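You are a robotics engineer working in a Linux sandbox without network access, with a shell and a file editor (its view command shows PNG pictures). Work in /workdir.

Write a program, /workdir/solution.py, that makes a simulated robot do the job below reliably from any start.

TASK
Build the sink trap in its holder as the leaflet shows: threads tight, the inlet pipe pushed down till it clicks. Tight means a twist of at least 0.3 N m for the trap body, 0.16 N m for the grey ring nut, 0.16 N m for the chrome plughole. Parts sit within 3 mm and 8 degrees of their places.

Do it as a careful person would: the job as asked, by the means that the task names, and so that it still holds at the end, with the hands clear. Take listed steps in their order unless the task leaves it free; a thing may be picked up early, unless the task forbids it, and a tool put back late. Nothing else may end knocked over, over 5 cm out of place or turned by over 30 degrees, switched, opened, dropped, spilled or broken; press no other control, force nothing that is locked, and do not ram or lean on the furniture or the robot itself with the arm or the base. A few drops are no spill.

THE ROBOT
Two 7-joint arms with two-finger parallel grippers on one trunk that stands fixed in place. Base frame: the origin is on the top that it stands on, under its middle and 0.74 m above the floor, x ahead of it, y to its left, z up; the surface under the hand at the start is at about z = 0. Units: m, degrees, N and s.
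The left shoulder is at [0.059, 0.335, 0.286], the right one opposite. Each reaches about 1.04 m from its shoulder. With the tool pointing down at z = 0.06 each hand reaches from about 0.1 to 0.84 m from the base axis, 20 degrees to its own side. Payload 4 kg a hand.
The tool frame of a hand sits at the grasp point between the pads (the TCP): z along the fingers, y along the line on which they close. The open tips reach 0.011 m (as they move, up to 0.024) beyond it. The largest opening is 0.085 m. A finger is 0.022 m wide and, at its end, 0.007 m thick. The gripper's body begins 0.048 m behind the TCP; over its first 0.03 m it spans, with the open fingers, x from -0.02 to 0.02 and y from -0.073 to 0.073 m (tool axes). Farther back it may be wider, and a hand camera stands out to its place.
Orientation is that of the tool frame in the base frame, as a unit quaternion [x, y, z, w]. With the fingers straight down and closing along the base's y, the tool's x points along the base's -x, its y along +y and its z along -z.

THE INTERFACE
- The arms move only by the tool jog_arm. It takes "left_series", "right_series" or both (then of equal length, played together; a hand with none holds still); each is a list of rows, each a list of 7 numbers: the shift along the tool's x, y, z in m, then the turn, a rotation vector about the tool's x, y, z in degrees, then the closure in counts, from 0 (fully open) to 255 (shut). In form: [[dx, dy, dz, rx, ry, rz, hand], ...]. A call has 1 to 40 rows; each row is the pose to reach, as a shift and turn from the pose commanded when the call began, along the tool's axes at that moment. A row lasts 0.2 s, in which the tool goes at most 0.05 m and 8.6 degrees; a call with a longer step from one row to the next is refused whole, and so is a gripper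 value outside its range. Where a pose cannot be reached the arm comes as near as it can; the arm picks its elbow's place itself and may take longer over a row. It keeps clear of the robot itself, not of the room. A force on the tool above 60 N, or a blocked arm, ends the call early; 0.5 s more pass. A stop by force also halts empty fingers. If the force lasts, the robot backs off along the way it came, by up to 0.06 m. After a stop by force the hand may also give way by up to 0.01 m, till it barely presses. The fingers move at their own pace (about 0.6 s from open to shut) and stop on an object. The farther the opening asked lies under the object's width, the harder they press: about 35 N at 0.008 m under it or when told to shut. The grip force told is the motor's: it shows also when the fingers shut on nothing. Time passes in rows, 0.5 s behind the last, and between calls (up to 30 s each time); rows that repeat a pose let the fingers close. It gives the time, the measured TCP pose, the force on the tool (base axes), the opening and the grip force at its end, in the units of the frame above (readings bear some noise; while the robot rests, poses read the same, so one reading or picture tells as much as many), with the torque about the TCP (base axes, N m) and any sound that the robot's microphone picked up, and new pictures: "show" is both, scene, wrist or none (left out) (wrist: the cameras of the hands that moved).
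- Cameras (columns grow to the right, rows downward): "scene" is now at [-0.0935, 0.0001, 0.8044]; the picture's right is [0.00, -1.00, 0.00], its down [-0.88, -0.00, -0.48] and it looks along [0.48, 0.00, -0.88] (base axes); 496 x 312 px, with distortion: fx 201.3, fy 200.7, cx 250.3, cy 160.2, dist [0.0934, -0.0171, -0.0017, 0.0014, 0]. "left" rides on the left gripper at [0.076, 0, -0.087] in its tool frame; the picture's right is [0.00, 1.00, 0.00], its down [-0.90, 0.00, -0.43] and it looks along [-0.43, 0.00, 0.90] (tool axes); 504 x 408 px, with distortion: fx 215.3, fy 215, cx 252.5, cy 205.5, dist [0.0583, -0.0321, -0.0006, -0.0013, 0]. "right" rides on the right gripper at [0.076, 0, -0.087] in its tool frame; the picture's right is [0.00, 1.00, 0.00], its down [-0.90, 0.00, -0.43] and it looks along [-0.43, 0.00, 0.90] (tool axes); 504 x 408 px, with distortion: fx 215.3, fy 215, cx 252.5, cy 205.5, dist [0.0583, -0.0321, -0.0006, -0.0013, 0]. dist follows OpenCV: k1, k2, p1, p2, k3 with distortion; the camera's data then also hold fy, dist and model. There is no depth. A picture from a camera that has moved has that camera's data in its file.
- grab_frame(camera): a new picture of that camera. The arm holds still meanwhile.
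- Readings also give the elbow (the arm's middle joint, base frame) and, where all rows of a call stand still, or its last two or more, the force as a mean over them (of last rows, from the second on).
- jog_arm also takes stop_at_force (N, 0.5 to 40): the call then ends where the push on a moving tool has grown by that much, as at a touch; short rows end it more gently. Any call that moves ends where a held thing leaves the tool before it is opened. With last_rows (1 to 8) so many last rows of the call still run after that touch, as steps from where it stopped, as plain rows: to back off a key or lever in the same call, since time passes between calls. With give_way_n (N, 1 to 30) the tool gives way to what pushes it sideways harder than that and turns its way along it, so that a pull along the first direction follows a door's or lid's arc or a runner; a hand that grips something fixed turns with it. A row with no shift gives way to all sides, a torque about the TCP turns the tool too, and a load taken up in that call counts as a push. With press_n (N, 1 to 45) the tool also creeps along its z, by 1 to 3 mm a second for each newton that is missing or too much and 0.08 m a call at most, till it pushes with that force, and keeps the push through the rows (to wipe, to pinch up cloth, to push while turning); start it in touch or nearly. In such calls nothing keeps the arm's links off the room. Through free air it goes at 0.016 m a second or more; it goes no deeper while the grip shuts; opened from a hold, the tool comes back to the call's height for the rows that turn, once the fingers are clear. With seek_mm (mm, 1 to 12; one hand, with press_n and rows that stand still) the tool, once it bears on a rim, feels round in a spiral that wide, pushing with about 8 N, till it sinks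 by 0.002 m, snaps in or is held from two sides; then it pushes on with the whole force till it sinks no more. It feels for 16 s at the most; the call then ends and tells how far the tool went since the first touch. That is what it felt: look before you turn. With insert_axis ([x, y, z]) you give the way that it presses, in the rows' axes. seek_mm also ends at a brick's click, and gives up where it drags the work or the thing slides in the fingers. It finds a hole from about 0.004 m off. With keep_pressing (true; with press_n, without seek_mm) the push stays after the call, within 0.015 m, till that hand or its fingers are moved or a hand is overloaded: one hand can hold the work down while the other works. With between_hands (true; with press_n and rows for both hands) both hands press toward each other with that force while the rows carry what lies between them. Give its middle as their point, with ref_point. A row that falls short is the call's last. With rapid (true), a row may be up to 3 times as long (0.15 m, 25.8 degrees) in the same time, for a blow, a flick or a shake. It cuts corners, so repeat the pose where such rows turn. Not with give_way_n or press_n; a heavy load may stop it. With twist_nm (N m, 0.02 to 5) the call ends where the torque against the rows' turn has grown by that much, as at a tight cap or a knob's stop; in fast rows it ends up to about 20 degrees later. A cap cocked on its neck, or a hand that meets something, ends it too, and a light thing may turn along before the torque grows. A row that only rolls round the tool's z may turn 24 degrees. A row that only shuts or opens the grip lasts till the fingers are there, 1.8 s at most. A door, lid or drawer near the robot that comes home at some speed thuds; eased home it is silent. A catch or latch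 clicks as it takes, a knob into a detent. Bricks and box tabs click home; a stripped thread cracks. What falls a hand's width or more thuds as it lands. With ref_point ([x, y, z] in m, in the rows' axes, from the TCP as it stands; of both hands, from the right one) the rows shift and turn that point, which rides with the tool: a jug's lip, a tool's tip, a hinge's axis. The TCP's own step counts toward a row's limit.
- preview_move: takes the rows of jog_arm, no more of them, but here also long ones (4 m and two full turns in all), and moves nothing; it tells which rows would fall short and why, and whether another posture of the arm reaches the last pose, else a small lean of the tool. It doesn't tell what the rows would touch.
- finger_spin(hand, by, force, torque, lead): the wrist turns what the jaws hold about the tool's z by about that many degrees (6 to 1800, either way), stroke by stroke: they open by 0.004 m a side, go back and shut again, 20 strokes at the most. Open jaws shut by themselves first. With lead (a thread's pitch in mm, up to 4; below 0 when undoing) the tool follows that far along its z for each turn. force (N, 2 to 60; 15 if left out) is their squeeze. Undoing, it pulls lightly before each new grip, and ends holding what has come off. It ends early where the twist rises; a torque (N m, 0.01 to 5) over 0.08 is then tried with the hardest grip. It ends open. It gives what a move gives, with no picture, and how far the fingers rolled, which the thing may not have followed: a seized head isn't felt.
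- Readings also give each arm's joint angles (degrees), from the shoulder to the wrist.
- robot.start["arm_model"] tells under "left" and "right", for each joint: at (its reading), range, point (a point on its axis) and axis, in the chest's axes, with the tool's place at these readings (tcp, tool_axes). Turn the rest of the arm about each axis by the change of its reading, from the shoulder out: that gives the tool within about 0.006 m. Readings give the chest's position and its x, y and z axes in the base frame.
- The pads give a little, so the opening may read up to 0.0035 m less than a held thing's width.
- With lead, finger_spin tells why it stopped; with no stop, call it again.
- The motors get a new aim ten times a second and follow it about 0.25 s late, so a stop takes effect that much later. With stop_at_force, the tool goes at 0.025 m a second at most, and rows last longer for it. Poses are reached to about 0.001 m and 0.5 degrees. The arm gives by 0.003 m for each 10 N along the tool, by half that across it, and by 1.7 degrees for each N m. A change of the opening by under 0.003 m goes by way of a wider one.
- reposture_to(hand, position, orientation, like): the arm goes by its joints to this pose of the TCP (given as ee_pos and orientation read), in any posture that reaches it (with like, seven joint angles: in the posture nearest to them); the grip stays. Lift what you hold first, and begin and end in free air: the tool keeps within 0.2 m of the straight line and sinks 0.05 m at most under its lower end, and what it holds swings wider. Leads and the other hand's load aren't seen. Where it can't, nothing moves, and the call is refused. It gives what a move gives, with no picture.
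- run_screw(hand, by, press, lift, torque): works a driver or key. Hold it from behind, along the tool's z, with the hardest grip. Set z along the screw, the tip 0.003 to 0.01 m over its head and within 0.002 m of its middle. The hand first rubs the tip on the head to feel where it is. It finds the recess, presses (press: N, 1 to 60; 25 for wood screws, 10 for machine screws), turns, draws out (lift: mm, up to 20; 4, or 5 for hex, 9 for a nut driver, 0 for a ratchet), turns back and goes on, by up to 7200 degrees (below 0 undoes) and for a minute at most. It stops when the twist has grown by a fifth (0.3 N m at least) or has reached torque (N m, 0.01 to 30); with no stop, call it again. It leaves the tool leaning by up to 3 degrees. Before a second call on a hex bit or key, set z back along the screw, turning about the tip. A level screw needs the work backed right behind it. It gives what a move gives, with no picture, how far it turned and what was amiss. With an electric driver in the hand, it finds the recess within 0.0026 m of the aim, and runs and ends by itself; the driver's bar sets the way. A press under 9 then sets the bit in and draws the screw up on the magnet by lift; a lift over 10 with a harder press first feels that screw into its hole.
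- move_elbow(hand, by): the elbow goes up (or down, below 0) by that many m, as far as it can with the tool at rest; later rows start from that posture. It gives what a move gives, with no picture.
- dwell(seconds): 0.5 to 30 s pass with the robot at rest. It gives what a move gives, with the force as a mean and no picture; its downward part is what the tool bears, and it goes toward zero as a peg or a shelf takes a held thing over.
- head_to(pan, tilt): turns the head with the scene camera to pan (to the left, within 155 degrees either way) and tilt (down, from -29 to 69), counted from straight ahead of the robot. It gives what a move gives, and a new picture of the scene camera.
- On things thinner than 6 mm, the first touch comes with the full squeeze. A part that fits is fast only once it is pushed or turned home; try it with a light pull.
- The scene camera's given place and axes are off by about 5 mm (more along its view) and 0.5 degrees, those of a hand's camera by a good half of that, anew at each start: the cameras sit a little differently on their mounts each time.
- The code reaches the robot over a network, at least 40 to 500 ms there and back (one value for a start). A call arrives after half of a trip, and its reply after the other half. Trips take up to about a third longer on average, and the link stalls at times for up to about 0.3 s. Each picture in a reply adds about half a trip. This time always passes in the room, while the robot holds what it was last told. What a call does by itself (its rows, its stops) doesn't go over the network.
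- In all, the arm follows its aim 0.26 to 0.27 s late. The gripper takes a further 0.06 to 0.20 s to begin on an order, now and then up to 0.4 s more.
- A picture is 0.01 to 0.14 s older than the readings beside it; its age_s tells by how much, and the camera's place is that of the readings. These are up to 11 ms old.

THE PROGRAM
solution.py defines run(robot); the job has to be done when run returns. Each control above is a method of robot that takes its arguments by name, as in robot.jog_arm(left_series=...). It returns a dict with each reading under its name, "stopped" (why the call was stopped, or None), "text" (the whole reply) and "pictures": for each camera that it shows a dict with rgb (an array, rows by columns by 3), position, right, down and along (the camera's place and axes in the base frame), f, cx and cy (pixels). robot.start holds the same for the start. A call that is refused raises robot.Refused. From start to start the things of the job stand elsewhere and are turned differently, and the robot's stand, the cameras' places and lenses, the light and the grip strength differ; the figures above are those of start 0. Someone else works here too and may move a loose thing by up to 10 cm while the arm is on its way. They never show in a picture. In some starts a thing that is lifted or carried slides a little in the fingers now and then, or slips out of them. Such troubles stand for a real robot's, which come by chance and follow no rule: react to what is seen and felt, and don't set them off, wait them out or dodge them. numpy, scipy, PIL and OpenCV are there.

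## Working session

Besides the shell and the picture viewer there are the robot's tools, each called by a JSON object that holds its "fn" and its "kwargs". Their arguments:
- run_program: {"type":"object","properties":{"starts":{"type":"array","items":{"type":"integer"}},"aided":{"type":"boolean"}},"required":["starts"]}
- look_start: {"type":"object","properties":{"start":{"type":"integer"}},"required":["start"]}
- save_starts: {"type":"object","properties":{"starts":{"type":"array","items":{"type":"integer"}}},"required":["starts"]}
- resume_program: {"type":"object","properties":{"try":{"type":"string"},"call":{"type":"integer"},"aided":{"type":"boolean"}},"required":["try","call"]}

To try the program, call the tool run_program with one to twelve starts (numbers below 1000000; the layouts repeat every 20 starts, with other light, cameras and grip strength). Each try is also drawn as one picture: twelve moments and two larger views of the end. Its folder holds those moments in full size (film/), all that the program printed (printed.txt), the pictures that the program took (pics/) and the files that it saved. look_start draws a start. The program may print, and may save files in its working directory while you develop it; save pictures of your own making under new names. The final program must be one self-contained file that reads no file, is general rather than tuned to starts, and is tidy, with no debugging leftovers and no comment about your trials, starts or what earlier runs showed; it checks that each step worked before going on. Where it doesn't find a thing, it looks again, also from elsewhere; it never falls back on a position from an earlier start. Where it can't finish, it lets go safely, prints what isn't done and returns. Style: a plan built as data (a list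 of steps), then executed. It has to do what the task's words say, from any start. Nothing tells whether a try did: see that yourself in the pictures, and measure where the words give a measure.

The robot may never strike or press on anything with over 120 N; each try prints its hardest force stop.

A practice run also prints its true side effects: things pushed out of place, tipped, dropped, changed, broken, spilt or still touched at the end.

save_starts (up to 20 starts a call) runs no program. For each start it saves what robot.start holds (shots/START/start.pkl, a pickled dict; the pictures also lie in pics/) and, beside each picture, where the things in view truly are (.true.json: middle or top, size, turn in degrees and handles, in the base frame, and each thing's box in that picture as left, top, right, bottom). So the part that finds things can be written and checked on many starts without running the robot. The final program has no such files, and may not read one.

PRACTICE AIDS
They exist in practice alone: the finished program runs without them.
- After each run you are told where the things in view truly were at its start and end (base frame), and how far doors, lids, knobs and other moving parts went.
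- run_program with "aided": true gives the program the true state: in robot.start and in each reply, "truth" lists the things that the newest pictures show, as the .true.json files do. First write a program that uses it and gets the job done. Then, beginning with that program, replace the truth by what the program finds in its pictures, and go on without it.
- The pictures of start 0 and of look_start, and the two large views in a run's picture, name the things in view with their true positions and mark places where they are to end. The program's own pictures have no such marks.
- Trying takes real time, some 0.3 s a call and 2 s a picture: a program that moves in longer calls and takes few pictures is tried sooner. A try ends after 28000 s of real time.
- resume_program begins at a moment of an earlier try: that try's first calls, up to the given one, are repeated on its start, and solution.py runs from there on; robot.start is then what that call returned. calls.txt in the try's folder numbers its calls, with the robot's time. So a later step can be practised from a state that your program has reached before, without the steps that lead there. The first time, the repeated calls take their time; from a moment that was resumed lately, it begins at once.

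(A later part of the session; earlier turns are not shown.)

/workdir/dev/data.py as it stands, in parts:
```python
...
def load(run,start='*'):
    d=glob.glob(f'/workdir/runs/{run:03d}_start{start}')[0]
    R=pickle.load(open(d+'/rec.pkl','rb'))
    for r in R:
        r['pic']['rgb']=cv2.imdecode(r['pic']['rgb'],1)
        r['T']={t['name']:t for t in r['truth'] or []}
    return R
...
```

```bash
cd /workdir; python3 - <<'E'
import pickle
st=pickle.load(open('shots/0/start.pkl','rb'))
print(st['arm_model']['right']['range'])
E
cat runs/019_start0/printed.txt | cut -c1-260 | tail -45; cat dev/e15.py; grep -h "stroke" runs/014_start0/printed.txt runs/015_start0/printed.txt runs/017_start0/printed.txt| cut -c1-200 | head -20
```

```text
[[-175.0, 175.0], [-126.0, 126.0], [-175.0, 175.0], [2.0, 145.0], [-175.0, 175.0], [-117.0, 117.0], [-175.0, 175.0]]
   TRUTH chrome plughole [0.368, -0.029, 0.158] yaw -82.0 tilt 0 [0.144, 0.171] {}
   TRUTH inlet pipe [0.368, -0.029, 0.123] yaw 41.0 tilt 0 [0.087, 0.159] {}
go r t515.3 p[0.3674, -0.0293, 0.1807] yaw-69.5 tilt[0. 0.] F[-0.6, 0.6, 0.7] T[0.05, 0.01, 0.03] g0.0705/0.0 J[21, 28, -33, 100, 18, 57, 49]
move l t516.5 p[0.3663, 0.0601, 0.1601] yaw269.1 tilt[  0.  -55.4] F[-1.4, -0.1, -0.7] T[-0.03, 0.0, 0.03] g0.085/0.0 J[-6, 51, 0, 133, -85, 75, 4]
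move l t517.7 p[0.3676, 0.0407, 0.1466] yaw279.0 tilt[ -0.  -57.3] F[-0.3, -0.4, -0.4] T[-0.02, -0.01, -0.03] g0.085/0.0 J[-8, 65, -5, 128, -86, 82, 13]
move l t519.2 p[0.3667, 0.04, 0.1467] yaw264.3 tilt[  0.  -57.2] F[0.3, 0.8, -0.4] T[-0.02, 0.03, 0.02] g0.0704/0.1 J[-8, 65, -5, 129, -86, 82, 14]
move l t523.1 p[0.3672, -0.0246, 0.1466] yaw277.5 tilt[ -0.1 -57.3] F[-0.6, -0.4, -0.7] T[0.01, 0.0, 0.01] g0.0704/0.1 J[0, 66, -10, 128, -97, 80, 14]
rel l t524.9 p[0.3673, -0.0242, 0.1469] yaw278.1 tilt[ -0.  -57.3] F[0.5, 0.9, 1.1] T[-0.03, -0.03, -0.02] g0.0488/29.5 J[0, 66, -10, 128, -97, 80, 14]
   TRUTH chrome plughole [0.367, -0.03, 0.158] yaw -82.0 tilt 0 [0.144, 0.171] {}
   TRUTH inlet pipe [0.368, -0.03, 0.123] yaw 41.0 tilt 0 [0.087, 0.159] {}
   TRUTH trap bottom [0.368, -0.03, 0.032] yaw 27.0 tilt 0 [0.006, 0.058] {}
rel l t528.1 p[0.3666, -0.024, 0.1467] yaw279.0 tilt[  2.9 -57.2] F[-0.4, 0.3, 3.9] T[0.0, 0.17, -0.02] g0.0488/29.1 J[0, 67, -11, 130, -100, 81, 18]
   TRUTH chrome plughole [0.367, -0.03, 0.158] yaw -79.0 tilt 0 [0.144, 0.171] {}
   TRUTH inlet pipe [0.367, -0.03, 0.123] yaw 44.0 tilt 0 [0.086, 0.159] {}
   TRUTH trap bottom [0.367, -0.03, 0.032] yaw 30.0 tilt 0 [0.006, 0.058] {}
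rel r t530.4 p[0.3672, -0.0293, 0.1809] yaw-69.6 tilt[-0.2 -0. ] F[-0.9, -0.3, 0.4] T[-0.01, 0.06, 0.06] g0.0581/31.3 J[21, 28, -33, 100, 18, 58, 49]
-72.9 [0.0, 0.03, 0.06] [-1.6, 0.8, 3.8] [-0.02, 0.14, -0.07] [0.4, 0.6, 3.2] 279.5
-75.9 [-0.03, -0.01, 0.0] [-0.8, 0.2, 2.1] [-0.04, 0.11, -0.03] [0.7, 1.3, 3.6] 277.8
-78.9 [-0.01, -0.01, 0.0] [-0.1, -0.9, 3.1] [-0.06, 0.17, 0.02] [0.4, 0.2, 3.8] 279.0
-81.6 [0.0, 0.01, 0.03] [0.6, -1.4, 2.4] [-0.03, 0.15, -0.06] [0.9, 0.4, 3.0] 277.3
-84.6 [0.01, 0.05, 0.14] [-0.6, -0.5, 2.3] [-0.03, 0.09, -0.13] [1.1, 0.9, 2.9] 277.3
-87.6 [0.0, 0.02, 0.11] [-1.3, -0.8, 3.0] [-0.02, 0.17, -0.13] [0.4, 0.5, 3.5] 275.4
-90.5 [-0.03, -0.02, 0.15] [-2.0, -0.3, 3.0] [-0.01, 0.2, -0.14] [1.4, 0.3, 4.2] 275.4
-93.4 [0.0, -0.02, 0.21] [-0.4, 0.0, 2.6] [-0.01, 0.08, -0.2] [1.0, 0.1, 2.7] 275.4
-96.3 [0.03, 0.01, 0.22] [-0.4, -1.2, 2.1] [-0.05, 0.04, -0.25] [0.7, 0.8, 3.3] 277.6
-99.2 [0.04, 0.01, 0.17] [-0.2, -0.9, -0.6] [-0.05, 0.14, -0.18] [-1.1, 0.8, 2.8] 275.0
-102.3 [0.01, -0.02, 0.21] [0.5, 0.3, 0.6] [-0.02, 0.13, -0.2] [-0.7, 0.4, 3.2] 275.0
-105.3 [0.04, 0.0, 0.24] [0.6, -0.8, 0.3] [-0.01, 0.11, -0.27] [0.7, 0.9, 2.8] 273.1
-107.8 [0.03, -0.03, 0.53] [0.1, -0.8, 0.5] [-0.04, -0.01, -0.48] [0.3, 0.8, 3.5] 268.9
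   TRUTH chrome plughole [0.367, -0.03, 0.157] yaw -118.0 tilt 0 [0.144, 0.171] {}
   TRUTH inlet pipe [0.367, -0.03, 0.123] yaw 43.0 tilt 0 [0.086, 0.159] {}
   TRUTH trap bottom [0.368, -0.03, 0.032] yaw 29.0 tilt 0 [0.006, 0.058] {}
def run(robot):
    b=Bot2(robot,robot.start); h='right'; b.quiet=True
    b.go(h,[0.36,-0.1,0.2],-90)
    def show(tag):
        p,R=b.pose(h); print(tag,((p-[0.36,-0.1,0.2])*1000).round(1),np.degrees([R[0,2],R[1,2]]).round(2),round(b.yaw(h),2))
    show('start')
    for k in range(5): b.rel(h,[[0]]); show('zero')
    for k in range(6):
        b.rel(h,[[0,0,0.01],[0,0,0.02]]); show('down')
        b.rel(h,[[0,0,-0.01],[0,0,-0.02]]); show('up  ')
    for k in range(6):
        b.rel(h,[[0,0,0.002]]); show('down2')
    for k in range(6):
        b.rel(h,[[0.0003,0,0]]); show('x.3')
    for k in range(4):
        b.rel(h,[[0,0,0.01]],stop_at_force=5); show('guard')
    for k in range(4):
        b.rel(h,[[0,0,-0.01]]+[[0,0,-0.01]]*4); show('up+rest')
    for k in range(3):
        b.rel(h,[[0,0,0,0,0,12*i] for i in range(1,8)]); show('roll')
        b.rel(h,[[0,0,0,0,0,-12*i] for i in range(1,8)]); show('back')
    for k in range(3):
        b.hand(h,100); show('grip')
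        b.hand(h,50); show('grip')
stroke 0 t 72.3 tot 60 p [0.3672, -0.03, 0.1317] dz -0.0003 [-1.4, 0.3, 4.7] [0.05, 0.05, 0.02] 0.0539
stroke 1 t 88.3 tot 240 p [0.3677, -0.0302, 0.1312] dz -0.0012 [1.6, 1.0, 3.1] [-0.04, -0.09, 0.03] 0.0538
stroke 2 t 103.7 tot 420 p [0.3681, -0.03, 0.131] dz -0.0008 [-0.3, -0.1, 3.8] [0.01, 0.02, 0.02] 0.0539
stroke 3 t 119.4 tot 600 p [0.3682, -0.0303, 0.1317] dz -0.0011 [1.9, -0.5, 5.6] [-0.07, -0.12, 0.11] 0.054
stroke 4 t 135.3 tot 780 p [0.3683, -0.0299, 0.1304] dz -0.0008 [1.2, 1.2, 4.5] [0.03, -0.07, 0.03] 0.0539
stroke 5 t 150.8 tot 959 p [0.3679, -0.0298, 0.1298] dz -0.0012 [0.4, 1.3, 4.6] [0.0, 0.01, 0.07] 0.0539
stroke 6 t 166.3 tot 1094 p [0.3677, -0.0295, 0.1281] dz -0.0015 [0.0, -0.1, 0.8] [0.04, 0.02, 0.02] 0.0533
stroke 0 t 238.9 tot 180 p [0.3673, -0.0302, 0.1411] dz -0.0007 [0.2, -0.9, 5.3] [-0.25, 0.03, 0.0] 0.0568
stroke 1 t 254.5 tot 360 p [0.3681, -0.0291, 0.1409] dz -0.0008 [-0.5, -1.5, 7.4] [-0.01, 0.03, 0.0] 0.0568
stroke 2 t 270.1 tot 540 p [0.368, -0.0298, 0.1405] dz -0.0008 [0.3, -1.2, 4.9] [-0.09, -0.02, 0.04] 0.0571
stroke 3 t 285.8 tot 720 p [0.3683, -0.0304, 0.1392] dz -0.0009 [0.1, -2.0, 6.3] [-0.15, 0.07, 0.05] 0.0569
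stroke 4 t 301.2 tot 900 p [0.3681, -0.0302, 0.1389] dz -0.0009 [0.2, -1.4, 6.0] [-0.11, 0.05, 0.0] 0.0566
stroke 5 t 316.5 tot 1072 p [0.3682, -0.0303, 0.1384] dz -0.0006 [-0.5, 0.1, 0.5] [0.01, 0.02, -0.08] 0.0565
stroke 0 t 431.1 tot 180 p [0.3668, -0.0294, 0.1847] dz -0.0008 [1.0, 0.4, 3.1] [0.16, -0.11, 0.02] 0.058
stroke 1 t 447.3 tot 360 p [0.3679, -0.03, 0.1833] dz -0.0011 [-0.6, -0.8, 3.8] [-0.05, 0.02, 0.05] 0.0575
stroke 2 t 462.9 tot 540 p [0.3678, -0.0297, 0.1821] dz -0.0011 [1.1, -1.6, 4.9] [-0.03, -0.08, 0.09] 0.0579
stroke 3 t 478.8 tot 720 p [0.3673, -0.0294, 0.1812] dz -0.0010 [1.2, -1.0, 6.0] [-0.12, 0.07, 0.03] 0.058
stroke 4 t 494.8 tot 899 p [0.3679, -0.03, 0.1803] dz -0.0012 [1.4, -1.4, 5.6] [-0.09, 0.04, 0.04] 0.0581
stroke 5 t 510.9 tot 1070 p [0.3684, -0.0295, 0.1794] dz -0.0008 [0.2, 0.6, 0.4] [-0.04, 0.05, 0.01] 0.0578
```

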